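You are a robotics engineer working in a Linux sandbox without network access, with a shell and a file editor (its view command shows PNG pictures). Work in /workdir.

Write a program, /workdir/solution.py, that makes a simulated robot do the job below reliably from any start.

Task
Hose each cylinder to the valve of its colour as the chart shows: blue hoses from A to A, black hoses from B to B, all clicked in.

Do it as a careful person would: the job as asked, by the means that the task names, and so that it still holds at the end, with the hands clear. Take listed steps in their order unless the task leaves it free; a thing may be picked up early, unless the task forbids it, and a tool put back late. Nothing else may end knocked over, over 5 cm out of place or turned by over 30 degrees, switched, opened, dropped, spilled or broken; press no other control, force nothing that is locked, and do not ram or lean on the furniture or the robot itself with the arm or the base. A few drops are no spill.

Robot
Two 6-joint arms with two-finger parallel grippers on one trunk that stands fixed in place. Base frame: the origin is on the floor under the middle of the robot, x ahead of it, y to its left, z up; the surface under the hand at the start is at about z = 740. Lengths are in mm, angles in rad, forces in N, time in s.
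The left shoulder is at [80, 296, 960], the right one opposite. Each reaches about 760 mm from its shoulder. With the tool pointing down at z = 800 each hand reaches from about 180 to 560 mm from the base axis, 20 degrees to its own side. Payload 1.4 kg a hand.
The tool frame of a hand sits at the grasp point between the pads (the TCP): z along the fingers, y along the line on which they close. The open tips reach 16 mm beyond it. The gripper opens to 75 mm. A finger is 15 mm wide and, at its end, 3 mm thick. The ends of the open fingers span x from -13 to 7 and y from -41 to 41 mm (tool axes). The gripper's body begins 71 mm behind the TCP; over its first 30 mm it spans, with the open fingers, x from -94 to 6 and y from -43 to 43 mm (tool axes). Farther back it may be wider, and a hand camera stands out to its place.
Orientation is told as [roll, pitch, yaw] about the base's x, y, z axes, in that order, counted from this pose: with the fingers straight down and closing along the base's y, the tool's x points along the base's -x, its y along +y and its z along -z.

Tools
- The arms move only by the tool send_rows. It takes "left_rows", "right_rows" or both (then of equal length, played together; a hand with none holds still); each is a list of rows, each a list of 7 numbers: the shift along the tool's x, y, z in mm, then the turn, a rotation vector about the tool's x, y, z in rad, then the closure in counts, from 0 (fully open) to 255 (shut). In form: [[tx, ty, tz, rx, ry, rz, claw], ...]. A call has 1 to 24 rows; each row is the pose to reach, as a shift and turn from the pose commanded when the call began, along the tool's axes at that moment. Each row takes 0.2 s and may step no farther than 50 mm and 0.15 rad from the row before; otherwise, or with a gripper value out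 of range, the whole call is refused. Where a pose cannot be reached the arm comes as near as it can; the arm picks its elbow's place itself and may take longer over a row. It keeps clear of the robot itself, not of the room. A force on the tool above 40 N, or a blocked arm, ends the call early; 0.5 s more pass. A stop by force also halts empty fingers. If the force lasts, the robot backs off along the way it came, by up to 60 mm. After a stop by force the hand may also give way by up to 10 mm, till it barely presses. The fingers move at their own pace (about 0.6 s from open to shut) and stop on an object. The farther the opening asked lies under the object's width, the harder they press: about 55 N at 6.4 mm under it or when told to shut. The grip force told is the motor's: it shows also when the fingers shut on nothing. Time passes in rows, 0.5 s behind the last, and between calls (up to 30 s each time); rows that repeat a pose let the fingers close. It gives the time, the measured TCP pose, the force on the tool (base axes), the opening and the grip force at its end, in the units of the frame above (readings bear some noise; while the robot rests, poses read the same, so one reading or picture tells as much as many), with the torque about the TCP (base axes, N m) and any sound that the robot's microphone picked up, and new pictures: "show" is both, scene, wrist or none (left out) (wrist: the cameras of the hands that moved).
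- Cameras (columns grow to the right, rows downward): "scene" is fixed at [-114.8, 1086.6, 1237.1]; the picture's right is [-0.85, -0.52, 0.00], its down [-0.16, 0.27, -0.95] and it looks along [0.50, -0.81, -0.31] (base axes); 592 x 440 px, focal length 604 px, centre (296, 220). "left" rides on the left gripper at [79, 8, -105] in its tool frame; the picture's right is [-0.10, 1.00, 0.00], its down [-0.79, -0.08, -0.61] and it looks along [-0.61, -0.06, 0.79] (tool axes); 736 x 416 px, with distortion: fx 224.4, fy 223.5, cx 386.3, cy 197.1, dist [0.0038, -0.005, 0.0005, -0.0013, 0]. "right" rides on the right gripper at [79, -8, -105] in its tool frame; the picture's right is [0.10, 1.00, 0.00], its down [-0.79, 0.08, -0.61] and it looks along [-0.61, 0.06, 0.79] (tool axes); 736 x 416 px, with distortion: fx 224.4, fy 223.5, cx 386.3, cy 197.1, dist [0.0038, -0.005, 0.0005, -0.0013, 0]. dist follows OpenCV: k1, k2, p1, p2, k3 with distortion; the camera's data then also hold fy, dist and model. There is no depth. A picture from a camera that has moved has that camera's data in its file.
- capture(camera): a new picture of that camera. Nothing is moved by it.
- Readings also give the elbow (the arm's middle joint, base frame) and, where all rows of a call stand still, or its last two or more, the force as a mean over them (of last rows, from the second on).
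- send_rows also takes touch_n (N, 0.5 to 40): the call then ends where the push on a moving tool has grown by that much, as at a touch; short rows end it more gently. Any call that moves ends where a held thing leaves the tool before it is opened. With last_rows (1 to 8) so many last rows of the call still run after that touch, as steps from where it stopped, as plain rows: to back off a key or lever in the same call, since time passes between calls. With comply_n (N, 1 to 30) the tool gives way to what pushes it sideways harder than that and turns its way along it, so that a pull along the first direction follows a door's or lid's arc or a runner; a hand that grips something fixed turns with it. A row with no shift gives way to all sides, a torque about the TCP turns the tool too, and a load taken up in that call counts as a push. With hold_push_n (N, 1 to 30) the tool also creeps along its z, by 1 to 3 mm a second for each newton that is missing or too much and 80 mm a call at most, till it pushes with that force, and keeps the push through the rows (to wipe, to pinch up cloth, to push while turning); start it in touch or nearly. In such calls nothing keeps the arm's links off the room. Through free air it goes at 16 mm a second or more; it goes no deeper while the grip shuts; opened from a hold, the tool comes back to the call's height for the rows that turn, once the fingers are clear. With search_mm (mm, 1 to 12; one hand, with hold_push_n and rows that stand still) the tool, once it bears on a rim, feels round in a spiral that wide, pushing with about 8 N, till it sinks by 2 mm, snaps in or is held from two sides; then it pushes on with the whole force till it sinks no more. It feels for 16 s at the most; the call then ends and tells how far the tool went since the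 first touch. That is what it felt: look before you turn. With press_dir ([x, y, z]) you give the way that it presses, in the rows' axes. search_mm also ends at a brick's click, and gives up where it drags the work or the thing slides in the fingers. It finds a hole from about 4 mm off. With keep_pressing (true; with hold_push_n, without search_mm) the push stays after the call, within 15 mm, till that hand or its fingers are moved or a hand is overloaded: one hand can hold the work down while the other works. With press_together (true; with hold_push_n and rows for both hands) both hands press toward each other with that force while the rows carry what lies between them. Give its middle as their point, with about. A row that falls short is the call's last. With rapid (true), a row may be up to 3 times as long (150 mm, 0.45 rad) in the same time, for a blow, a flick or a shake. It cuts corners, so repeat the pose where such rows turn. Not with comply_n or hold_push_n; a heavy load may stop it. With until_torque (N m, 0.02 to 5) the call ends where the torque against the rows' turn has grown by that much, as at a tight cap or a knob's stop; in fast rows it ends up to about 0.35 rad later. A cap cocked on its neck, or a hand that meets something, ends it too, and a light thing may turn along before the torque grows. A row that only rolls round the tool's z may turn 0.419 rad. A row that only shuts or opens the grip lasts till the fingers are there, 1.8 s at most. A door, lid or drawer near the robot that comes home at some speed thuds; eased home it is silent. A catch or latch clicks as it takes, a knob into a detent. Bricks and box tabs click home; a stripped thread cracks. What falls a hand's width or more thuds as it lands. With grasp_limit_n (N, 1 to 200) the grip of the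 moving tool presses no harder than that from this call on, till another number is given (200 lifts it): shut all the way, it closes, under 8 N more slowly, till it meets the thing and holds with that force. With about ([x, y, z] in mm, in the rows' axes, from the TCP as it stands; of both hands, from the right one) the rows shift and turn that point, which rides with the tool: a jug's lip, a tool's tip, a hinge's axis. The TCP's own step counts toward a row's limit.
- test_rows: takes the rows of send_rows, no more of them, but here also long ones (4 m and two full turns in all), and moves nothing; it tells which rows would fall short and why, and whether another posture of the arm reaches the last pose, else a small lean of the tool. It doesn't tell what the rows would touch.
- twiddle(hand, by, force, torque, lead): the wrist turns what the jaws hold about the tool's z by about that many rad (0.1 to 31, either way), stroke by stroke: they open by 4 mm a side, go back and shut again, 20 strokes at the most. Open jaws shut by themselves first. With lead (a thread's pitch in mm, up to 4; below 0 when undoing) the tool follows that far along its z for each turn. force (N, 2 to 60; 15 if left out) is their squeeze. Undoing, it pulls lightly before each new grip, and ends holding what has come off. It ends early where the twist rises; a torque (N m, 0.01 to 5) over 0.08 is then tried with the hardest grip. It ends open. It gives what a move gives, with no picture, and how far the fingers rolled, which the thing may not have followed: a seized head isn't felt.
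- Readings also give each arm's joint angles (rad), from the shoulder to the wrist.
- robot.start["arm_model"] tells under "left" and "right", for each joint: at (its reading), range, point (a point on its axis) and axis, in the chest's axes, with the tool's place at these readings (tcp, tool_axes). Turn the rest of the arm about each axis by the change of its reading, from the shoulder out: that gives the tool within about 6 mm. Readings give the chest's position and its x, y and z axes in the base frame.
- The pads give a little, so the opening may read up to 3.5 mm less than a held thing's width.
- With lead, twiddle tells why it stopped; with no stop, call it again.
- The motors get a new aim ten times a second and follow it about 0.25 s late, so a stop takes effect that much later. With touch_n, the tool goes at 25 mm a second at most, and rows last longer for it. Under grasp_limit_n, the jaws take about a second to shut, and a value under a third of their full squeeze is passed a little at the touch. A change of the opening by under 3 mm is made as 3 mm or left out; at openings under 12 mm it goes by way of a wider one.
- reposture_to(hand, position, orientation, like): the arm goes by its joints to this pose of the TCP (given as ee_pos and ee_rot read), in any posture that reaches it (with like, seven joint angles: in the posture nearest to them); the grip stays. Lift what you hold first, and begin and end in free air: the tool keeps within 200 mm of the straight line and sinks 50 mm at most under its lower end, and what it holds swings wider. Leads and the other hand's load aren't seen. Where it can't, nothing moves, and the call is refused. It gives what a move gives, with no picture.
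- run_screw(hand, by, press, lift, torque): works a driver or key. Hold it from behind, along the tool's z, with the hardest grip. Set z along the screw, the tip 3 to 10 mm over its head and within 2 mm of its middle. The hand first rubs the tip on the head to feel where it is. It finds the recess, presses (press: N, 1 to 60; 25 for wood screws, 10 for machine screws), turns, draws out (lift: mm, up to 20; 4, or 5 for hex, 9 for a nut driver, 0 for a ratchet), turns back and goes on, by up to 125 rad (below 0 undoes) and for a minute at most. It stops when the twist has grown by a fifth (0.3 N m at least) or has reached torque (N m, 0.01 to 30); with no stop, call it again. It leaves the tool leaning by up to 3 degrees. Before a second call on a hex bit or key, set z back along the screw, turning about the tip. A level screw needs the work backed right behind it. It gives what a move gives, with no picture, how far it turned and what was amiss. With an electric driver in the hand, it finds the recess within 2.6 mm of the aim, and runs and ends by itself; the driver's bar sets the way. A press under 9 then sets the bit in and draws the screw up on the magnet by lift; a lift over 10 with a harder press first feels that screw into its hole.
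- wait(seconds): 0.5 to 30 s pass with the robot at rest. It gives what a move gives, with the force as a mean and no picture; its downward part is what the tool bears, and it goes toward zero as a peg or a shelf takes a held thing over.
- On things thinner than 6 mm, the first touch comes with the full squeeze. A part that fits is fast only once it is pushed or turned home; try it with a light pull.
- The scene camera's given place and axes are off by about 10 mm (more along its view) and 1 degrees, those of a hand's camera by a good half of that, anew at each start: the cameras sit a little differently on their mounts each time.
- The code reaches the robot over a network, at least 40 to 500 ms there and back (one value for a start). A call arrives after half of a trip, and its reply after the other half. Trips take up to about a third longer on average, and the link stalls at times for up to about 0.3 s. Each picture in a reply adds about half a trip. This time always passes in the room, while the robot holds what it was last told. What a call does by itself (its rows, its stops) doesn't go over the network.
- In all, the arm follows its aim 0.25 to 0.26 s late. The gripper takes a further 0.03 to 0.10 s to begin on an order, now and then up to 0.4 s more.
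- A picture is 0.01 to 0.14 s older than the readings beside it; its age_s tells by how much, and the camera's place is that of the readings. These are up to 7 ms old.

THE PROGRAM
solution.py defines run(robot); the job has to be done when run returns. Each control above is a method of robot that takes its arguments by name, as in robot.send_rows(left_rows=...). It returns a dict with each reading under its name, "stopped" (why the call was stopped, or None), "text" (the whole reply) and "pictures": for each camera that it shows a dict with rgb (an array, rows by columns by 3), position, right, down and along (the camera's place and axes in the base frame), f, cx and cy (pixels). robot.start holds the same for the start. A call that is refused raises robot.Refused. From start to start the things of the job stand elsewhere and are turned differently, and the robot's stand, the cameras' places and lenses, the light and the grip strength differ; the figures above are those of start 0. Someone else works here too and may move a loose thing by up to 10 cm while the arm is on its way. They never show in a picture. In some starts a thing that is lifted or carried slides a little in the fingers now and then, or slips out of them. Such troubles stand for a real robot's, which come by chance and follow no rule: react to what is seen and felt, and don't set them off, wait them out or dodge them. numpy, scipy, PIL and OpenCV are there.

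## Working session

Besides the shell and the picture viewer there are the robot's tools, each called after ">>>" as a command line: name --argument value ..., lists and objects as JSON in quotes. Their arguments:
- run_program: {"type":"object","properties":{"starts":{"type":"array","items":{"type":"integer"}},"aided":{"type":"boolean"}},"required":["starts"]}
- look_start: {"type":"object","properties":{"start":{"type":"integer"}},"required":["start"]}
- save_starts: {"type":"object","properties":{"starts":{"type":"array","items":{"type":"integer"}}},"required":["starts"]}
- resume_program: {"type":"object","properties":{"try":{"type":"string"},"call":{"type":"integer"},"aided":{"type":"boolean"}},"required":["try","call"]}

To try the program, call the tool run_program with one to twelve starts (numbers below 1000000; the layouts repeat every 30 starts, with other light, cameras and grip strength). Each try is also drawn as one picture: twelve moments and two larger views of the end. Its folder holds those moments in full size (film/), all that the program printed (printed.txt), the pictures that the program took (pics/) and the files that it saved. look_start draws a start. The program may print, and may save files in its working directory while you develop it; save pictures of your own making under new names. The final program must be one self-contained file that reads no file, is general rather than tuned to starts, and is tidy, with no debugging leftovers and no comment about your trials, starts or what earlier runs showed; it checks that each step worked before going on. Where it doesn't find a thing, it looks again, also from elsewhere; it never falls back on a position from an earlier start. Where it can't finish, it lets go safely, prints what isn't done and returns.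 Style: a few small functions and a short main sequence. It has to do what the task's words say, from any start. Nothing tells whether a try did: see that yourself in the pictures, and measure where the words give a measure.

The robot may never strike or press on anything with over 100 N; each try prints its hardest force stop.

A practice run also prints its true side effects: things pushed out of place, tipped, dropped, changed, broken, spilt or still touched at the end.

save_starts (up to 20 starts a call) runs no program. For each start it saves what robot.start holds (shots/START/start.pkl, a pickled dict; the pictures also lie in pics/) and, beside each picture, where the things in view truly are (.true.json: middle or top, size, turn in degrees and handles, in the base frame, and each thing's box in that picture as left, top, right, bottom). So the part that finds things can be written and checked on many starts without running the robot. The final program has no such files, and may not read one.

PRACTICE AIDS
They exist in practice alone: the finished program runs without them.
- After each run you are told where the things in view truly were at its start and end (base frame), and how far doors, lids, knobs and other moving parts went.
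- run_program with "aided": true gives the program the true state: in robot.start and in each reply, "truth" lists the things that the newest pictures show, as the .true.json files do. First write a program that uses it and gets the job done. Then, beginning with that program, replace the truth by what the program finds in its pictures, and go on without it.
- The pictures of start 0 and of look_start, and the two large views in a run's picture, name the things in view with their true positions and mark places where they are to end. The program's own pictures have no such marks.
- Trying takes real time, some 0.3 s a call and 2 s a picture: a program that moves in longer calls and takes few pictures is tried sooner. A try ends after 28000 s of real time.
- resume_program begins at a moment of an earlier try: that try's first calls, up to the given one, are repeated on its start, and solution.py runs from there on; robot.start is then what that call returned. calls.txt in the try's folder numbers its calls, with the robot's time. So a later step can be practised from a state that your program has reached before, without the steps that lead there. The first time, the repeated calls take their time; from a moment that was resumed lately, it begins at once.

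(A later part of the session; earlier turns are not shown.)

View /workdir/v/end0.png

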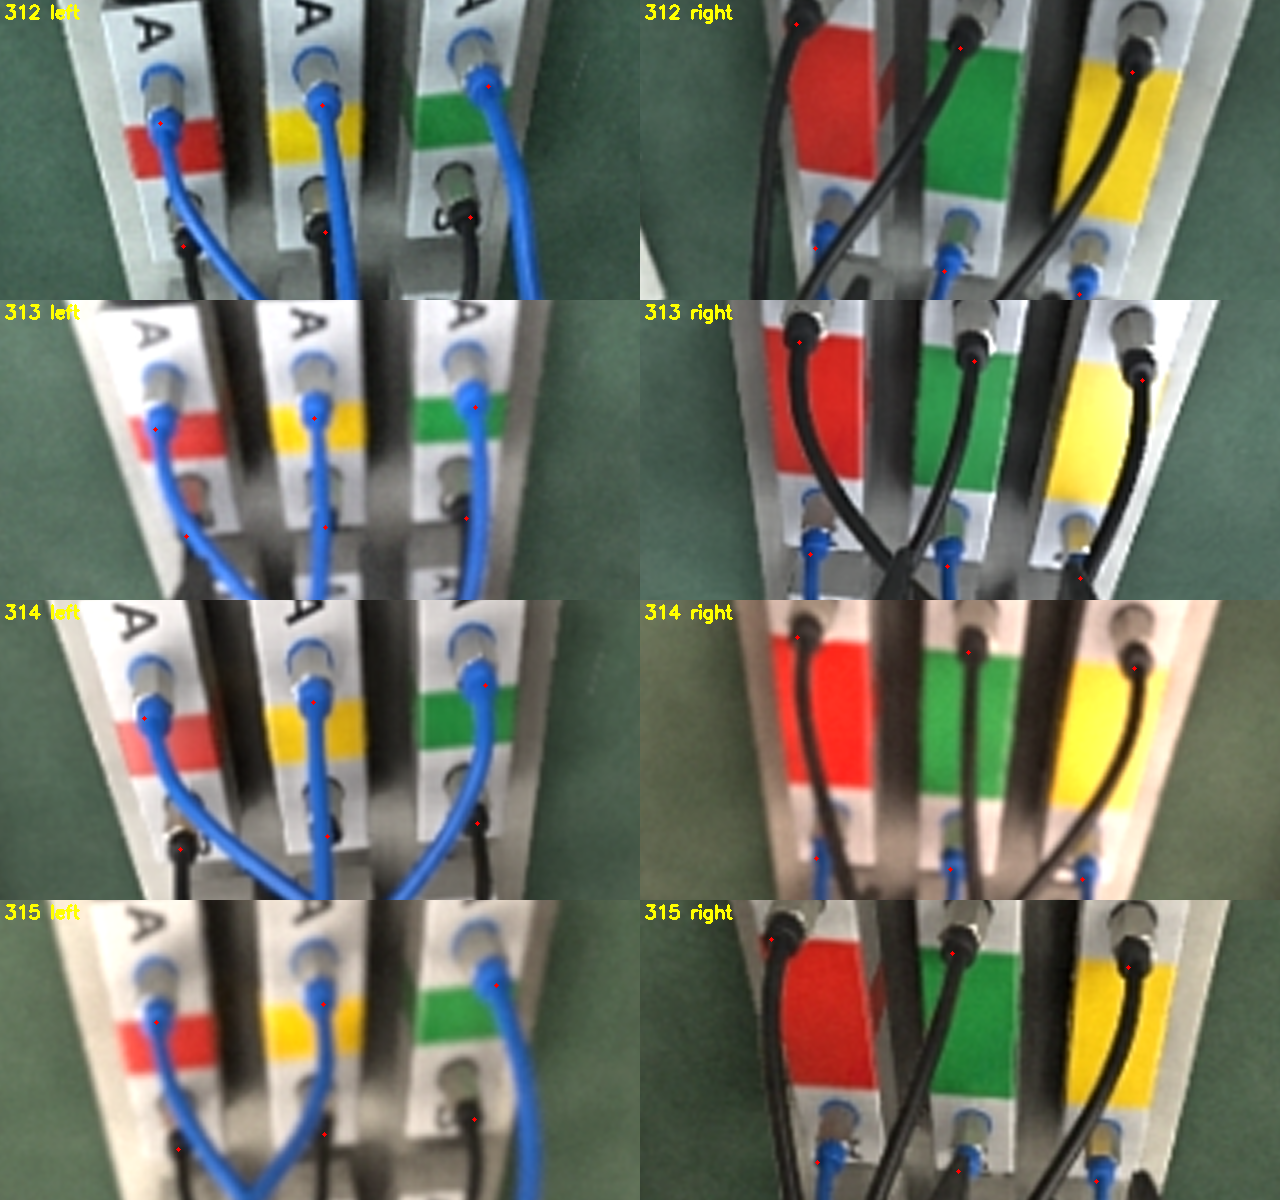

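View /workdir/v/end1.png

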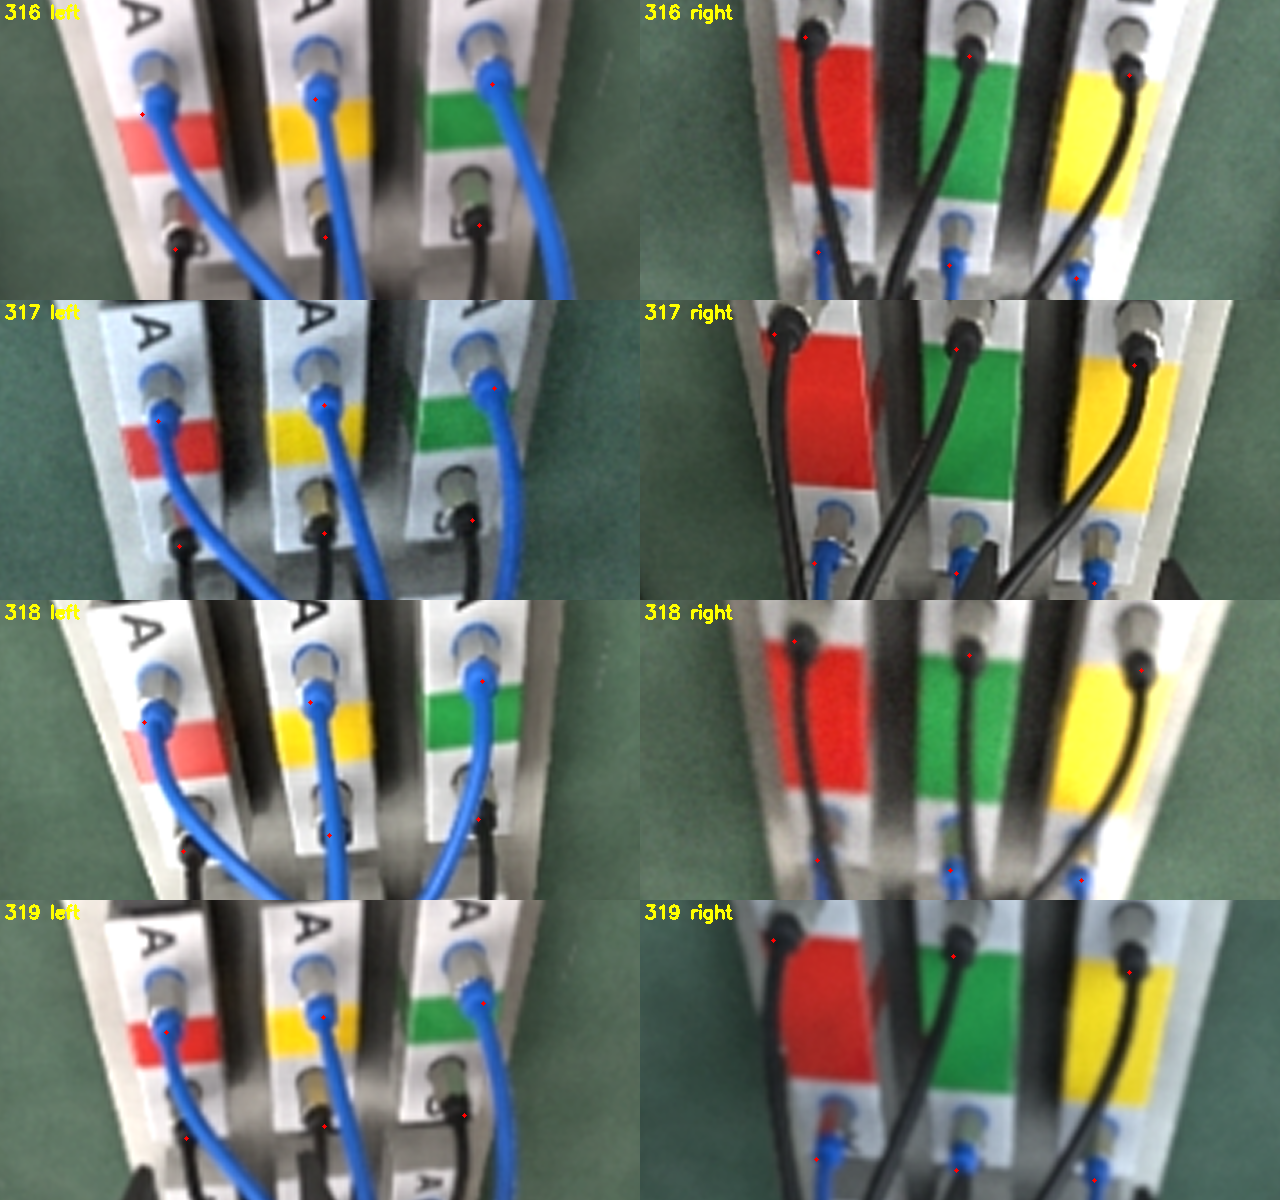

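View /workdir/v/end2.png

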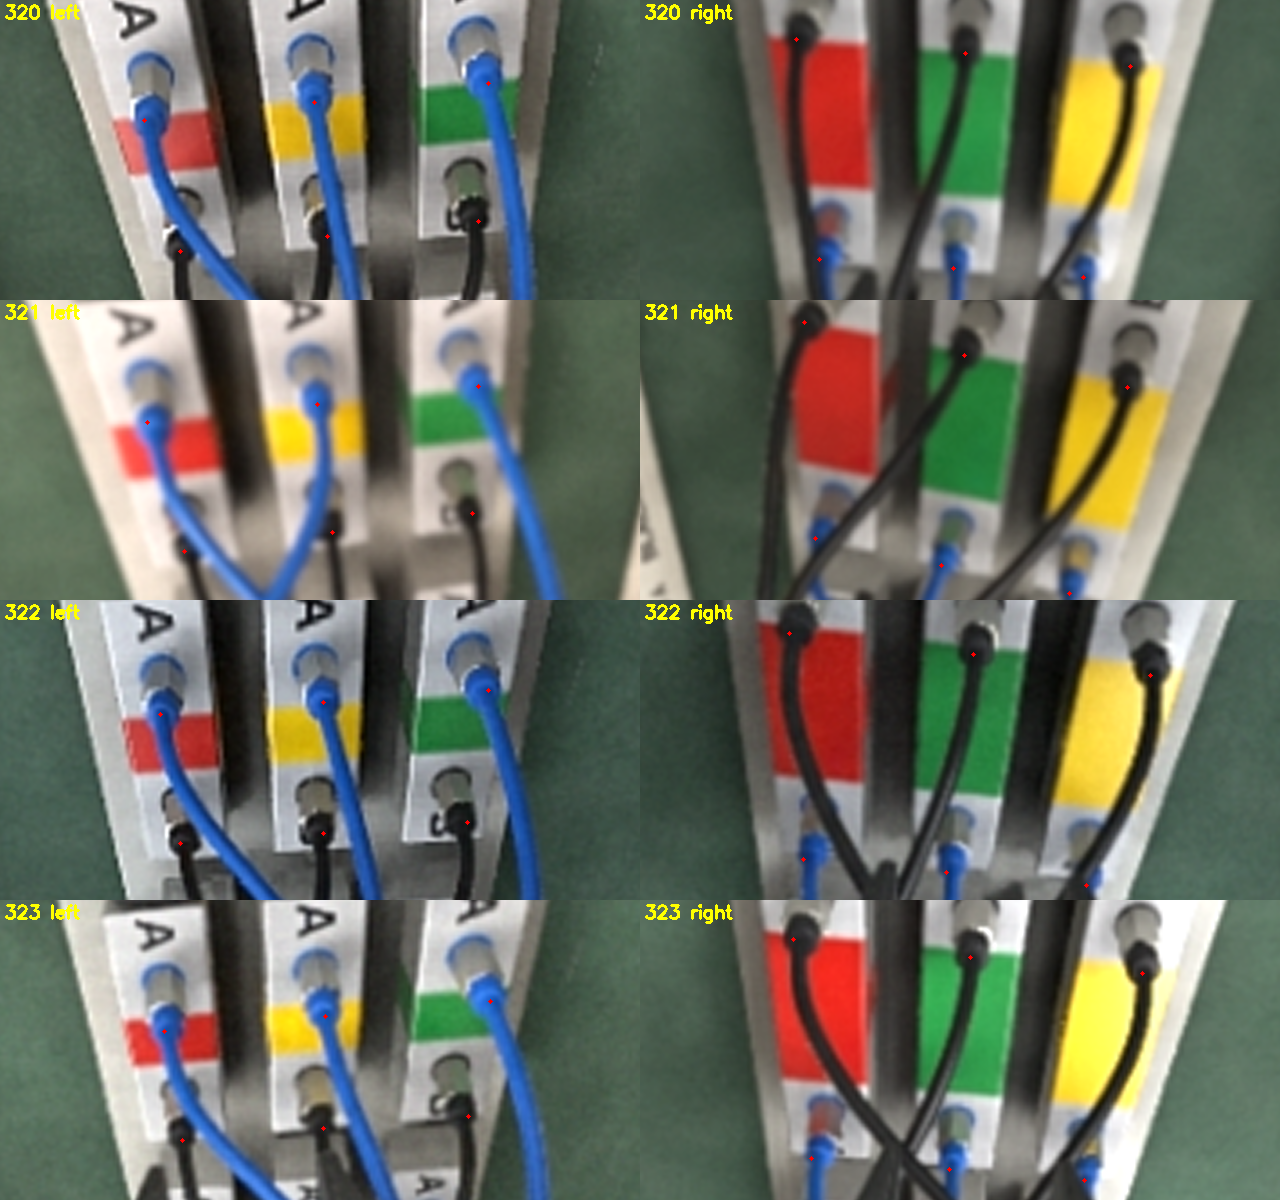

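>>> run_program --starts '[324,325,326,328,332,333,335,336,337,338,340,341]' --aided false

```text
start 324: the program ran to its end; ended at 1510 s after 958 calls; force stops 2, the hardest at 40 N; side effects: none; picture: runs/067_start324/film.png
truly, at the start (base frame, mm): blue air hose middle [225.0, 390.0, 744.0]; blue hose plug middle [180.0, 298.0, 746.0], turned -9.0 degrees; blue hose plug middle [241.0, 288.0, 746.0], turned -9.0 degrees; blue air hose middle [448.0, 398.0, 744.0]; blue hose plug middle [372.0, 328.0, 746.0], turned -30.0 degrees; blue hose plug middle [426.0, 297.0, 746.0], turned -30.0 degrees; blue air hose middle [552.0, 393.0, 744.0]; blue hose plug middle [476.0, 323.0, 746.0], turned -30.0 degrees; blue hose plug middle [530.0, 293.0, 746.0], turned -30.0 degrees; black air hose middle [231.0, -225.0, 744.0]; black hose plug middle [212.0, -123.0, 746.0], turned -7.0 degrees; black hose plug middle [273.0, -131.0, 746.0], turned -7.0 degrees; black air hose middle [355.0, -309.0, 744.0]; black hose plug middle [305.0, -219.0, 746.0], turned 11.0 degrees; black hose plug middle [366.0, -206.0, 746.0], turned 11.0 degrees; black air hose middle [470.0, -332.0, 744.0]
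truly, at the end (base frame, mm): blue air hose middle [407.0, 126.0, 875.0]; blue hose plug middle [346.0, 194.0, 789.0], turned -157.0 degrees; blue hose plug middle [456.0, 56.0, 788.0], turned 170.0 degrees; blue air hose middle [414.0, 124.0, 875.0]; blue hose plug middle [456.0, 194.0, 788.0], turned -151.0 degrees; blue hose plug middle [400.0, 55.0, 787.0], turned 147.0 degrees; blue air hose middle [368.0, 130.0, 879.0]; blue hose plug middle [400.0, 194.0, 788.0], turned -144.0 degrees; blue hose plug middle [344.0, 55.0, 787.0], turned 139.0 degrees; black air hose middle [403.0, 56.0, 872.0]; black hose plug middle [456.0, -39.0, 788.0], turned 166.0 degrees; black hose plug middle [344.0, 142.0, 788.0], turned -152.0 degrees; black air hose middle [417.0, 52.0, 871.0]; black hose plug middle [400.0, -39.0, 788.0], turned 174.0 degrees; black hose plug middle [456.0, 142.0, 788.0], turned -178.0 degrees; black air hose middle [372.0, 55.0, 866.0]
Mishap: a plug did not go into its port

start 325: the program ran to its end; ended at 1681 s after 978 calls; force stops 0; side effects: none; picture: runs/067_start325/film.png
truly, at the start (base frame, mm): blue air hose middle [404.0, 236.0, 744.0]; blue hose plug middle [347.0, 148.0, 746.0], turned -16.0 degrees; blue hose plug middle [404.0, 136.0, 746.0], turned -20.0 degrees; blue air hose middle [503.0, 247.0, 747.0]; blue hose plug middle [522.0, 153.0, 747.0], turned 180.0 degrees; blue hose plug middle [542.0, 162.0, 748.0], turned -143.0 degrees; blue air hose middle [594.0, 280.0, 744.0]; blue hose plug middle [596.0, 177.0, 746.0], turned 19.0 degrees; blue hose plug middle [655.0, 197.0, 746.0], turned 19.0 degrees; black air hose middle [385.0, -356.0, 744.0]; black hose plug middle [319.0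, -277.0, 746.0], turned 22.0 degrees; black hose plug middle [376.0, -253.0, 746.0], turned 22.0 degrees; black air hose middle [528.0, -410.0, 750.0]; black hose plug middle [458.0, -347.0, 747.0], turned -122.0 degrees; black hose plug middle [493.0, -321.0, 747.0], turned -169.0 degrees; black air hose middle [592.0, -405.0, 744.0]
truly, at the end (base frame, mm): blue air hose middle [509.0, -24.0, 875.0]; blue hose plug middle [445.0, 44.0, 788.0], turned -176.0 degrees; blue hose plug middle [556.0, -95.0, 788.0], turned -158.0 degrees; blue air hose middle [468.0, -19.0, 880.0]; blue hose plug middle [444.0, -94.0, 788.0], turned -23.0 degrees; blue hose plug middle [500.0, 44.0, 788.0], turned 37.0 degrees; blue air hose middle [513.0, -28.0, 875.0]; blue hose plug middle [556.0, 44.0, 788.0], turned -156.0 degrees; blue hose plug middle [500.0, -95.0, 787.0], turned 157.0 degrees; black air hose middle [519.0, -98.0, 871.0]; black hose plug middle [500.0, -189.0, 788.0], turned 173.0 degrees; black hose plug middle [556.0, -8.0, 788.0], turned -177.0 degrees; black air hose middle [502.0, -95.0, 872.0]; black hose plug middle [444.0, -8.0, 787.0], turned 25.0 degrees; black hose plug middle [556.0, -189.0, 788.0], turned -13.0 degrees; black air hose middle [471.0, -100.0, 873.0]
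Mishap: the fingers missed the hose

start 326: the program ran to its end; ended at 1310 s after 946 calls; force stops 0; side effects: none; picture: runs/067_start326/film.png
truly, at the start (base frame, mm): blue air hose middle [310.0, 399.0, 751.0]; blue hose plug middle [257.0, 313.0, 746.0], turned -15.0 degrees; blue hose plug middle [317.0, 297.0, 747.0], turned -15.0 degrees; blue air hose middle [330.0, 476.0, 744.0]; blue hose plug middle [345.0, 374.0, 746.0], turned 26.0 degrees; blue hose plug middle [401.0, 401.0, 746.0], turned 26.0 degrees; blue air hose middle [556.0, 496.0, 744.0]; blue hose plug middle [522.0, 399.0, 746.0], turned -2.0 degrees; blue hose plug middle [584.0, 397.0, 746.0], turned -2.0 degrees; black air hose middle [323.0, -129.0, 747.0]; black hose plug middle [252.0, -57.0, 746.0], turned 30.0 degrees; black hose plug middle [306.0, -26.0, 746.0], turned 30.0 degrees; black air hose middle [372.0, -215.0, 744.0]; black hose plug middle [369.0, -112.0, 746.0], turned -16.0 degrees; black hose plug middle [429.0, -129.0, 746.0], turned -16.0 degrees; black air hose middle [491.0, -281.0, 744.0]
truly, at the end (base frame, mm): blue air hose middle [468.0, 183.0, 866.0]; blue hose plug middle [395.0, 244.0, 788.0], turned -165.0 degrees; blue hose plug middle [506.0, 105.0, 787.0], turned 179.0 degrees; blue air hose middle [466.0, 176.0, 878.0]; blue hose plug middle [506.0, 244.0, 787.0], turned -153.0 degrees; blue hose plug middle [450.0, 105.0, 787.0], turned 156.0 degrees; blue air hose middle [417.0, 180.0, 880.0]; blue hose plug middle [450.0, 245.0, 787.0], turned -144.0 degrees; blue hose plug middle [394.0, 106.0, 788.0], turned 147.0 degrees; black air hose middle [424.0, 102.0, 873.0]; black hose plug middle [394.0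, 11.0, 788.0], turned 174.0 degrees; black hose plug middle [450.0, 192.0, 788.0], turned -179.0 degrees; black air hose middle [453.0, 107.0, 873.0]; black hose plug middle [506.0, 11.0, 788.0], turned 168.0 degrees; black hose plug middle [395.0, 192.0, 788.0], turned -136.0 degrees; black air hose middle [454.0, 106.0, 870.0]

start 328: the program ran to its end; ended at 1567 s after 1010 calls; force stops 1, the hardest at 40 N; side effects: none; picture: runs/067_start328/film.png
truly, at the start (base frame, mm): blue air hose middle [383.0, 445.0, 744.0]; blue hose plug middle [351.0, 347.0, 746.0], turned -1.0 degrees; blue hose plug middle [413.0, 346.0, 746.0], turned -1.0 degrees; blue air hose middle [386.0, 367.0, 752.0]; blue hose plug middle [396.0, 265.0, 746.0], turned 25.0 degrees; blue hose plug middle [452.0, 291.0, 746.0], turned 25.0 degrees; blue air hose middle [504.0, 411.0, 744.0]; blue hose plug middle [503.0, 308.0, 746.0], turned 17.0 degrees; blue hose plug middle [563.0, 326.0, 746.0], turned 17.0 degrees; black air hose middle [334.0, -286.0, 744.0]; black hose plug middle [331.0, -182.0, 746.0], turned -16.0 degrees; black hose plug middle [391.0, -199.0, 746.0], turned -16.0 degrees; black air hose middle [533.0, -258.0, 746.0]; black hose plug middle [469.0, -175.0, 746.0], turned 22.0 degrees; black hose plug middle [525.0, -158.0, 747.0], turned 24.0 degrees; black air hose middle [611.0, -243.0, 746.0]
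truly, at the end (base frame, mm): blue air hose middle [472.0, 125.0, 880.0]; blue hose plug middle [500.0, 194.0, 787.0], turned -143.0 degrees; blue hose plug middle [444.0, 55.0, 787.0], turned 156.0 degrees; blue air hose middle [499.0, 123.0, 878.0]; blue hose plug middle [555.0, 55.0, 788.0], turned -178.0 degrees; blue hose plug middle [445.0, 194.0, 788.0], turned -180.0 degrees; blue air hose middle [531.0, 129.0, 880.0]; blue hose plug middle [556.0, 194.0, 788.0], turned -154.0 degrees; blue hose plug middle [500.0, 55.0, 787.0], turned 177.0 degrees; black air hose middle [527.0, 48.0, 872.0]; black hose plug middle [500.0, -39.0, 788.0], turned 170.0 degrees; black hose plug middle [556.0, 142.0, 788.0], turned 176.0 degrees; black air hose middle [476.0, 48.0, 875.0]; black hose plug middle [500.0, 142.0, 788.0], turned 161.0 degrees; black hose plug middle [444.0, -39.0, 788.0], turned 172.0 degrees; black air hose middle [508.0, 56.0, 871.0]

start 332: the program ran to its end; ended at 1105 s after 842 calls; force stops 1, the hardest at 40 N; side effects: none; picture: runs/067_start332/film.png
truly, at the start (base frame, mm): blue air hose middle [237.0, 303.0, 744.0]; blue hose plug middle [238.0, 200.0, 746.0], turned 18.0 degrees; blue hose plug middle [297.0, 218.0, 746.0], turned 18.0 degrees; blue air hose middle [401.0, 349.0, 744.0]; blue hose plug middle [366.0, 252.0, 746.0], turned -3.0 degrees; blue hose plug middle [428.0, 249.0, 746.0], turned -3.0 degrees; blue air hose middle [547.0, 327.0, 744.0]; blue hose plug middle [520.0, 227.0, 746.0], turned 2.0 degrees; blue hose plug middle [582.0, 230.0, 746.0], turned 2.0 degrees; black air hose middle [238.0, -300.0, 744.0]; black hose plug middle [237.0, -196.0, 746.0], turned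 -17.0 degrees; black hose plug middle [296.0, -214.0, 747.0], turned -17.0 degrees; black air hose middle [345.0, -395.0, 744.0]; black hose plug middle [294.0, -306.0, 746.0], turned 13.0 degrees; black hose plug middle [354.0, -292.0, 746.0], turned 13.0 degrees; black air hose middle [473.0, -432.0, 744.0]
truly, at the end (base frame, mm): blue air hose middle [405.0, 24.0, 869.0]; blue hose plug middle [400.0, -44.0, 788.0], turned 137.0 degrees; blue hose plug middle [456.0, 94.0, 787.0], turned -156.0 degrees; blue air hose middle [406.0, 23.0, 874.0]; blue hose plug middle [345.0, 94.0, 789.0], turned -171.0 degrees; blue hose plug middle [456.0, -45.0, 787.0], turned 171.0 degrees; blue air hose middle [368.0, 28.0, 879.0]; blue hose plug middle [400.0, 95.0, 787.0], turned -146.0 degrees; blue hose plug middle [344.0, -45.0, 787.0], turned 143.0 degrees; black air hose middle [370.0, -48.0, 873.0]; black hose plug middle [344.0, -139.0, 788.0], turned 179.0 degrees; black hose plug middle [400.0, 43.0, 787.0], turned -169.0 degrees; black air hose middle [420.0, -47.0, 872.0]; black hose plug middle [400.0, -139.0, 788.0], turned 173.0 degrees; black hose plug middle [456.0, 42.0, 788.0], turned -178.0 degrees; black air hose middle [407.0, -43.0, 873.0]

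start 333: the program ran to its end; ended at 1498 s after 1051 calls; force stops 1, the hardest at 40 N; side effects: none; picture: runs/067_start333/film.png
truly, at the start (base frame, mm): blue air hose middle [322.0, 179.0, 744.0]; blue hose plug middle [257.0, 100.0, 746.0], turned -24.0 degrees; blue hose plug middle [314.0, 75.0, 746.0], turned -24.0 degrees; blue air hose middle [473.0, 321.0, 744.0]; blue hose plug middle [408.0, 245.0, 746.0], turned -27.0 degrees; blue hose plug middle [463.0, 216.0, 746.0], turned -27.0 degrees; blue air hose middle [563.0, 377.0, 744.0]; blue hose plug middle [504.0, 292.0, 746.0], turned -17.0 degrees; blue hose plug middle [563.0, 273.0, 746.0], turned -17.0 degrees; black air hose middle [308.0, -332.0, 744.0]; black hose plug middle [267.0, -238.0, 746.0], turned 6.0 degrees; black hose plug middle [328.0, -231.0, 746.0], turned 6.0 degrees; black air hose middle [461.0, -418.0, 744.0]; black hose plug middle [423.0, -322.0, 746.0], turned 4.0 degrees; black hose plug middle [485.0, -317.0, 746.0], turned 4.0 degrees; black air hose middle [614.0, -383.0, 744.0]
truly, at the end (base frame, mm): blue air hose middle [479.0, 27.0, 880.0]; blue hose plug middle [506.0, 94.0, 788.0], turned -154.0 degrees; blue hose plug middle [450.0, -44.0, 788.0], turned 175.0 degrees; blue air hose middle [415.0, 30.0, 875.0]; blue hose plug middle [450.0, 94.0, 788.0], turned 36.0 degrees; blue hose plug middle [395.0, -45.0, 788.0], turned -40.0 degrees; blue air hose middle [451.0, 20.0, 874.0]; blue hose plug middle [394.0, 94.0, 788.0], turned -177.0 degrees; blue hose plug middle [506.0, -44.0, 788.0], turned -160.0 degrees; black air hose middle [470.0, -47.0, 872.0]; black hose plug middle [450.0, -139.0, 788.0], turned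 173.0 degrees; black hose plug middle [506.0, 42.0, 788.0], turned 167.0 degrees; black air hose middle [429.0, -49.0, 873.0]; black hose plug middle [394.0, -139.0, 788.0], turned 176.0 degrees; black hose plug middle [450.0, 42.0, 788.0], turned -179.0 degrees; black air hose middle [457.0, -42.0, 872.0]
Mishap: the fingers missed the lying plug
Mishap: the plug was not where it had been seen

start 335: the program ran to its end; ended at 1291 s after 896 calls; force stops 0; side effects: none; picture: runs/067_start335/film.png
truly, at the start (base frame, mm): blue air hose middle [432.0, 421.0, 744.0]; blue hose plug middle [353.0, 361.0, 746.0], turned -33.0 degrees; blue hose plug middle [396.0, 322.0, 747.0], turned -36.0 degrees; blue air hose middle [461.0, 412.0, 749.0]; blue hose plug middle [466.0, 313.0, 747.0], turned 21.0 degrees; blue hose plug middle [512.0, 323.0, 747.0], turned 13.0 degrees; blue air hose middle [575.0, 440.0, 744.0]; blue hose plug middle [573.0, 337.0, 746.0], turned 16.0 degrees; blue hose plug middle [632.0, 354.0, 746.0], turned 16.0 degrees; black air hose middle [366.0, -295.0, 744.0]; black hose plug middle [367.0, -192.0, 746.0], turned -19.0 degrees; black hose plug middle [434.0, -214.0, 746.0], turned -22.0 degrees; black air hose middle [431.0, -258.0, 746.0]; black hose plug middle [407.0, -158.0, 747.0], turned -6.0 degrees; black hose plug middle [469.0, -160.0, 747.0], turned -5.0 degrees; black air hose middle [676.0, -244.0, 744.0]
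truly, at the end (base frame, mm): blue air hose middle [481.0, 121.0, 880.0]; blue hose plug middle [500.0, 194.0, 788.0], turned -144.0 degrees; blue hose plug middle [444.0, 55.0, 787.0], turned 155.0 degrees; blue air hose middle [501.0, 122.0, 874.0]; blue hose plug middle [444.0, 194.0, 788.0], turned -177.0 degrees; blue hose plug middle [556.0, 56.0, 788.0], turned -160.0 degrees; blue air hose middle [526.0, 125.0, 880.0]; blue hose plug middle [556.0, 194.0, 788.0], turned -154.0 degrees; blue hose plug middle [500.0, 55.0, 787.0], turned 162.0 degrees; black air hose middle [518.0, 54.0, 872.0]; black hose plug middle [500.0, -39.0, 788.0], turned 174.0 degrees; black hose plug middle [556.0, 142.0, 788.0], turned 166.0 degrees; black air hose middle [472.0, 53.0, 873.0]; black hose plug middle [444.0, -39.0, 788.0], turned 179.0 degrees; black hose plug middle [500.0, 142.0, 787.0], turned -179.0 degrees; black air hose middle [506.0, 59.0, 872.0]

start 336: the program ran to its end; ended at 1285 s after 833 calls; force stops 1, the hardest at 40 N; side effects: none; picture: runs/067_start336/film.png
truly, at the start (base frame, mm): blue air hose middle [325.0, 363.0, 744.0]; blue hose plug middle [288.0, 266.0, 746.0], turned -3.0 degrees; blue hose plug middle [350.0, 263.0, 746.0], turned -3.0 degrees; blue air hose middle [434.0, 409.0, 744.0]; blue hose plug middle [393.0, 315.0, 746.0], turned -6.0 degrees; blue hose plug middle [455.0, 308.0, 746.0], turned -6.0 degrees; blue air hose middle [497.0, 352.0, 744.0]; blue hose plug middle [479.0, 245.0, 746.0], turned 20.0 degrees; blue hose plug middle [537.0, 267.0, 746.0], turned 20.0 degrees; black air hose middle [313.0, -319.0, 744.0]; black hose plug middle [302.0, -217.0, 746.0], turned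 -12.0 degrees; black hose plug middle [363.0, -229.0, 746.0], turned -12.0 degrees; black air hose middle [418.0, -335.0, 744.0]; black hose plug middle [401.0, -233.0, 746.0], turned -8.0 degrees; black hose plug middle [462.0, -242.0, 746.0], turned -8.0 degrees; black air hose middle [612.0, -356.0, 744.0]
truly, at the end (base frame, mm): blue air hose middle [478.0, 76.0, 880.0]; blue hose plug middle [506.0, 144.0, 787.0], turned -152.0 degrees; blue hose plug middle [450.0, 6.0, 788.0], turned 155.0 degrees; blue air hose middle [451.0, 71.0, 873.0]; blue hose plug middle [394.0, 144.0, 788.0], turned -177.0 degrees; blue hose plug middle [506.0, 5.0, 788.0], turned -180.0 degrees; blue air hose middle [403.0, 82.0, 872.0]; blue hose plug middle [450.0, 144.0, 788.0], turned -145.0 degrees; blue hose plug middle [395.0, 6.0, 788.0], turned 115.0 degrees; black air hose middle [466.0, 3.0, 872.0]; black hose plug middle [450.0, -89.0, 787.0], turned 173.0 degrees; black hose plug middle [506.0, 92.0, 787.0], turned 170.0 degrees; black air hose middle [421.0, 3.0, 873.0]; black hose plug middle [394.0, -90.0, 787.0], turned 177.0 degrees; black hose plug middle [450.0, 92.0, 787.0], turned -178.0 degrees; black air hose middle [450.0, 6.0, 870.0]

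start 337: the program ran to its end; ended at 1360 s after 871 calls; force stops 0; side effects: none; picture: runs/067_start337/film.png
truly, at the start (base frame, mm): blue air hose middle [241.0, 350.0, 744.0]; blue hose plug middle [239.0, 247.0, 746.0], turned 17.0 degrees; blue hose plug middle [299.0, 265.0, 746.0], turned 17.0 degrees; blue air hose middle [419.0, 368.0, 744.0]; blue hose plug middle [375.0, 275.0, 746.0], turned -7.0 degrees; blue hose plug middle [437.0, 267.0, 746.0], turned -7.0 degrees; blue air hose middle [546.0, 250.0, 744.0]; blue hose plug middle [554.0, 148.0, 746.0], turned 22.0 degrees; blue hose plug middle [612.0, 171.0, 746.0], turned 22.0 degrees; black air hose middle [229.0, -262.0, 744.0]; black hose plug middle [203.0, -162.0, 746.0], turned -3.0 degrees; black hose plug middle [265.0, -165.0, 746.0], turned -3.0 degrees; black air hose middle [434.0, -414.0, 746.0]; black hose plug middle [378.0, -325.0, 747.0], turned 18.0 degrees; black hose plug middle [422.0, -319.0, 747.0], turned 26.0 degrees; black air hose middle [457.0, -353.0, 750.0]
truly, at the end (base frame, mm): blue air hose middle [410.0, 19.0, 869.0]; blue hose plug middle [400.0, -44.0, 788.0], turned 132.0 degrees; blue hose plug middle [455.0, 94.0, 788.0], turned -159.0 degrees; blue air hose middle [412.0, 23.0, 874.0]; blue hose plug middle [345.0, 94.0, 789.0], turned -166.0 degrees; blue hose plug middle [456.0, -45.0, 787.0], turned 174.0 degrees; blue air hose middle [371.0, 26.0, 880.0]; blue hose plug middle [400.0, 94.0, 788.0], turned -143.0 degrees; blue hose plug middle [344.0, -45.0, 787.0], turned 150.0 degrees; black air hose middle [410.0, -46.0, 872.0]; black hose plug middle [456.0, 42.0, 788.0], turned -166.0 degrees; black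 hose plug middle [400.0, -140.0, 787.0], turned -179.0 degrees; black air hose middle [372.0, -49.0, 876.0]; black hose plug middle [400.0, 42.0, 787.0], turned -164.0 degrees; black hose plug middle [344.0, -139.0, 788.0], turned -179.0 degrees; black air hose middle [403.0, -45.0, 873.0]

start 338: the program ran to its end; ended at 1434 s after 1073 calls; force stops 1, the hardest at 40 N; side effects: none; picture: runs/067_start338/film.png
truly, at the start (base frame, mm): blue air hose middle [349.0, 483.0, 744.0]; blue hose plug middle [334.0, 381.0, 746.0], turned 9.0 degrees; blue hose plug middle [395.0, 391.0, 746.0], turned 9.0 degrees; blue air hose middle [365.0, 388.0, 747.0]; blue hose plug middle [336.0, 289.0, 746.0], turned 6.0 degrees; blue hose plug middle [398.0, 295.0, 746.0], turned 5.0 degrees; blue air hose middle [623.0, 399.0, 744.0]; blue hose plug middle [561.0, 317.0, 746.0], turned -19.0 degrees; blue hose plug middle [620.0, 296.0, 746.0], turned -19.0 degrees; black air hose middle [244.0, -184.0, 744.0]; black hose plug middle [229.0, -81.0, 746.0], turned -10.0 degrees; black hose plug middle [291.0, -92.0, 746.0], turned -9.0 degrees; black air hose middle [404.0, -313.0, 744.0]; black hose plug middle [361.0, -219.0, 746.0], turned 7.0 degrees; black hose plug middle [423.0, -211.0, 746.0], turned 7.0 degrees; black air hose middle [497.0, -273.0, 744.0]
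truly, at the end (base frame, mm): blue air hose middle [397.0, 121.0, 874.0]; blue hose plug middle [345.0, 194.0, 789.0], turned -163.0 degrees; blue hose plug middle [455.0, 56.0, 788.0], turned 172.0 degrees; blue air hose middle [419.0, 131.0, 877.0]; blue hose plug middle [456.0, 194.0, 787.0], turned -155.0 degrees; blue hose plug middle [400.0, 55.0, 787.0], turned 126.0 degrees; blue air hose middle [376.0, 123.0, 880.0]; blue hose plug middle [400.0, 194.0, 788.0], turned -144.0 degrees; blue hose plug middle [344.0, 55.0, 787.0], turned 146.0 degrees; black air hose middle [412.0, 54.0, 870.0]; black hose plug middle [400.0, -39.0, 788.0], turned 171.0 degrees; black hose plug middle [456.0, 142.0, 788.0], turned -178.0 degrees; black air hose middle [371.0, 55.0, 865.0]; black hose plug middle [344.0, -39.0, 788.0], turned 177.0 degrees; black hose plug middle [400.0, 142.0, 787.0], turned -163.0 degrees; black air hose middle [401.0, 54.0, 872.0]
Mishap: a plug did not go into its port

start 340: the program ran to its end; ended at 1163 s after 907 calls; force stops 0; side effects: none; picture: runs/067_start340/film.png
truly, at the start (base frame, mm): blue air hose middle [322.0, 320.0, 744.0]; blue hose plug middle [266.0, 234.0, 746.0], turned -15.0 degrees; blue hose plug middle [325.0, 217.0, 746.0], turned -15.0 degrees; blue air hose middle [419.0, 368.0, 744.0]; blue hose plug middle [365.0, 281.0, 746.0], turned -14.0 degrees; blue hose plug middle [425.0, 265.0, 746.0], turned -14.0 degrees; blue air hose middle [586.0, 302.0, 744.0]; blue hose plug middle [510.0, 232.0, 746.0], turned -30.0 degrees; blue hose plug middle [563.0, 201.0, 746.0], turned -30.0 degrees; black air hose middle [226.0, -376.0, 744.0]; black hose plug middle [247.0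, -275.0, 746.0], turned -29.0 degrees; black hose plug middle [301.0, -306.0, 746.0], turned -29.0 degrees; black air hose middle [358.0, -360.0, 744.0]; black hose plug middle [377.0, -258.0, 746.0], turned -28.0 degrees; black hose plug middle [431.0, -287.0, 746.0], turned -28.0 degrees; black air hose middle [479.0, -379.0, 744.0]
truly, at the end (base frame, mm): blue air hose middle [425.0, 27.0, 880.0]; blue hose plug middle [456.0, 94.0, 788.0], turned -152.0 degrees; blue hose plug middle [400.0, -44.0, 788.0], turned 148.0 degrees; blue air hose middle [400.0, 21.0, 875.0]; blue hose plug middle [345.0, 94.0, 789.0], turned -167.0 degrees; blue hose plug middle [455.0, -44.0, 788.0], turned 172.0 degrees; blue air hose middle [379.0, 24.0, 880.0]; blue hose plug middle [401.0, 94.0, 788.0], turned -143.0 degrees; blue hose plug middle [345.0, -44.0, 788.0], turned 146.0 degrees; black air hose middle [407.0, -41.0, 873.0]; black hose plug middle [456.0, -139.0, 788.0], turned 169.0 degrees; black hose plug middle [345.0, 42.0, 789.0], turned -155.0 degrees; black air hose middle [418.0, -47.0, 870.0]; black hose plug middle [400.0, -139.0, 788.0], turned 178.0 degrees; black hose plug middle [456.0, 42.0, 788.0], turned -178.0 degrees; black air hose middle [352.0, -49.0, 872.0]

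start 341: the program ran to its end; ended at 1360 s after 976 calls; force stops 0; side effects: none; picture: runs/067_start341/film.png
truly, at the start (base frame, mm): blue air hose middle [327.0, 316.0, 745.0]; blue hose plug middle [247.0, 258.0, 746.0], turned -37.0 degrees; blue hose plug middle [280.0, 226.0, 746.0], turned -44.0 degrees; blue air hose middle [372.0, 308.0, 745.0]; blue hose plug middle [354.0, 209.0, 747.0], turned 8.0 degrees; blue hose plug middle [413.0, 211.0, 746.0], turned 8.0 degrees; blue air hose middle [562.0, 287.0, 744.0]; blue hose plug middle [502.0, 202.0, 746.0], turned -17.0 degrees; blue hose plug middle [562.0, 184.0, 746.0], turned -18.0 degrees; black air hose middle [237.0, -344.0, 744.0]; black hose plug middle [203.0, -245.0, 746.0], turned 2.0 degrees; black hose plug middle [265.0, -246.0, 746.0], turned 2.0 degrees; black air hose middle [290.0, -329.0, 750.0]; black hose plug middle [372.0, -277.0, 748.0], turned 134.0 degrees; black hose plug middle [378.0, -299.0, 747.0], turned 97.0 degrees; black air hose middle [507.0, -396.0, 744.0]
truly, at the end (base frame, mm): blue air hose middle [413.0, 30.0, 876.0]; blue hose plug middle [347.0, 95.0, 790.0], turned -162.0 degrees; blue hose plug middle [456.0, -44.0, 788.0], turned 167.0 degrees; blue air hose middle [386.0, 23.0, 879.0]; blue hose plug middle [400.0, 94.0, 788.0], turned -145.0 degrees; blue hose plug middle [344.0, -45.0, 787.0], turned 146.0 degrees; blue air hose middle [419.0, 22.0, 877.0]; blue hose plug middle [456.0, 94.0, 788.0], turned -153.0 degrees; blue hose plug middle [400.0, -45.0, 788.0], turned 142.0 degrees; black air hose middle [396.0, -42.0, 872.0]; black hose plug middle [456.0, -139.0, 788.0], turned 170.0 degrees; black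 hose plug middle [344.0, 42.0, 788.0], turned -152.0 degrees; black air hose middle [357.0, -46.0, 869.0]; black hose plug middle [344.0, -139.0, 788.0], turned -1.0 degrees; black hose plug middle [400.0, 42.0, 788.0], turned 15.0 degrees; black air hose middle [416.0, -48.0, 871.0]
```

```bash
cd /workdir; cmp solution.py dev/final_065.txt && echo same; wc -l solution.py; ls shots | tr '\n' ' '; ls
```

```text
same
1495 solution.py
0 1 10 11 12 13 14 15 16 17 18 19 2 20 21 22 23 24 25 26 27 28 29 3 306 307 312 313 314 315 316 317 318 319 320 321 322 323 4 5 6 7 8 9 __pycache__
dev
dev_bak_046
dev_bak_048
dev_bak_049
dev_bak_052
dev_bak_052b
dev_bak_053
dev_bak_055
dev_bak_057
dev_bak_058
dev_bak_062
dev_bak_065
mont.py
pics
runs
shots
solution.py
start0
v
```

>>> save_starts --starts '[324,325,326,328,332,333,335,336,337,338,340,341]'

```text
shots/324: start.pkl, pics/000_scene.true.json, pics/000_right.true.json, pics/000_left.true.json
shots/325: start.pkl, pics/000_scene.true.json, pics/000_right.true.json, pics/000_left.true.json
shots/326: start.pkl, pics/000_scene.true.json, pics/000_right.true.json, pics/000_left.true.json
shots/328: start.pkl, pics/000_scene.true.json, pics/000_right.true.json, pics/000_left.true.json
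shots/332: start.pkl, pics/000_scene.true.json, pics/000_right.true.json, pics/000_left.true.json
shots/333: start.pkl, pics/000_scene.true.json, pics/000_right.true.json, pics/000_left.true.json
shots/335: start.pkl, pics/000_scene.true.json, pics/000_right.true.json, pics/000_left.true.json
shots/336: start.pkl, pics/000_scene.true.json, pics/000_right.true.json, pics/000_left.true.json
shots/337: start.pkl, pics/000_scene.true.json, pics/000_right.true.json, pics/000_left.true.json
shots/338: start.pkl, pics/000_scene.true.json, pics/000_right.true.json, pics/000_left.true.json
shots/340: start.pkl, pics/000_scene.true.json, pics/000_right.true.json, pics/000_left.true.json
shots/341: start.pkl, pics/000_scene.true.json, pics/000_right.true.json, pics/000_left.true.json
```

```bash
cd /workdir/dev; cat t132.py | head -60; python3 t132.py 067 324 325 326 328 332 333 335 336 337 338 340 341; ls -la /workdir/v/end*.png
```

```text
from off import *
from multiprocessing import Pool
run=sys.argv[1]
def one(s):
    o=Off(run,s); ims=[]
    for n in sorted(o.S)[-2:]:
        arm,v=o.view(n); T=inv(o.plate.T)@v.T
        sel=[p for p in range(12) if (p%4<2)==(arm.side=='left')]
        c=v.project(PORTS[sel].mean(0)+[0,0,12],T); k=3.6
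        M=np.array([[k,0,-k*c[0]+320],[0,k,-k*c[1]+150]],float)
        im=cv2.warpAffine(np.ascontiguousarray(np.uint8(np.clip(v.rgb*1.15,0,255))[...,::-1]),M,(640,300),flags=cv2.INTER_CUBIC)
        for p in sel:
            for q in v.project(PORTS[p]+np.array([[0,0,28.]]),T): cv2.circle(im,tuple(np.int32(M@np.r_[q,1])),2,(0,0,255),-1)
        cv2.putText(im,'%s %s'%(s,arm.side),(4,18),0,0.6,(0,255,255),2); ims.append(im)
    return ims
with Pool(2) as p: R=p.map(one,sys.argv[2:])
for k in range(0,len(R),4): mont(sum(R[k:k+4],[]),'/workdir/v/end%d.png'%(k//4),2)
chart [204. -10. -38.] 8.59436692696235 80.09880606651306
cal [387.41  76.54 778.24  -0.  ] 1.0508696029339717 16
chart [180.   0. -38.] 2.8647889756541165 102.33300843238831
cal [495.66 -76.42 777.22  -0.01] 0.9918228883033068 20
chart [174.   0. -38.] 0.0 97.81058814048767
cal [397.19 -19.38 777.84   0.02] 0.8459885905740592 19
chart [186.  60. -38.] -5.729577951308233 96.67973187446594
cal [457.19 -13.56 777.45   0.03] 0.9746192149306192 19
chart [ 216. -100.  -38.] 0.0 102.22303073883057
cal [403.76 -15.69 777.5    0.03] 1.2006567452955554 18
chart [ 204. -110.  -38.] 5.729577951308233 93.58499519348145
cal [390.46  68.73 778.14  -0.02] 0.9327833528790349 22
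chart [216.  80. -38.] 0.0 106.76588492870331
cal [444.29 117.27 777.76  -0.02] 1.023066451423488 19
chart [174.  90. -38.] 0.0 104.93895353794098
cal [496.    66.43 777.96  -0.02] 1.042816548443597 19
chart [168.  30. -38.] 0.0 112.0651708984375
cal [487.49  76.22 778.16   0.  ] 0.8572791548003502 23
chart [204.  50. -38.] -5.729577951308233 92.73306719779968
cal [460.47  16.5  777.88  -0.02] 1.0756180314717556 19
chart [204. -40. -38.] 2.8647889756541165 108.93573812961579
cal [398.91 -25.75 777.8   -0.01] 0.763093356371385 19
chart [222.   0. -38.] 2.8647889756541165 90.19578701019287
cal [386.91 -12.33 778.41   0.03] 1.1485759918281784 18
-rw-r--r-- 1 agent agent 2088448 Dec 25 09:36 /workdir/v/end0.png
-rw-r--r-- 1 agent agent 2148966 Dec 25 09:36 /workdir/v/end1.png
-rw-r--r-- 1 agent agent 2083946 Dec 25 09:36 /workdir/v/end2.png
```

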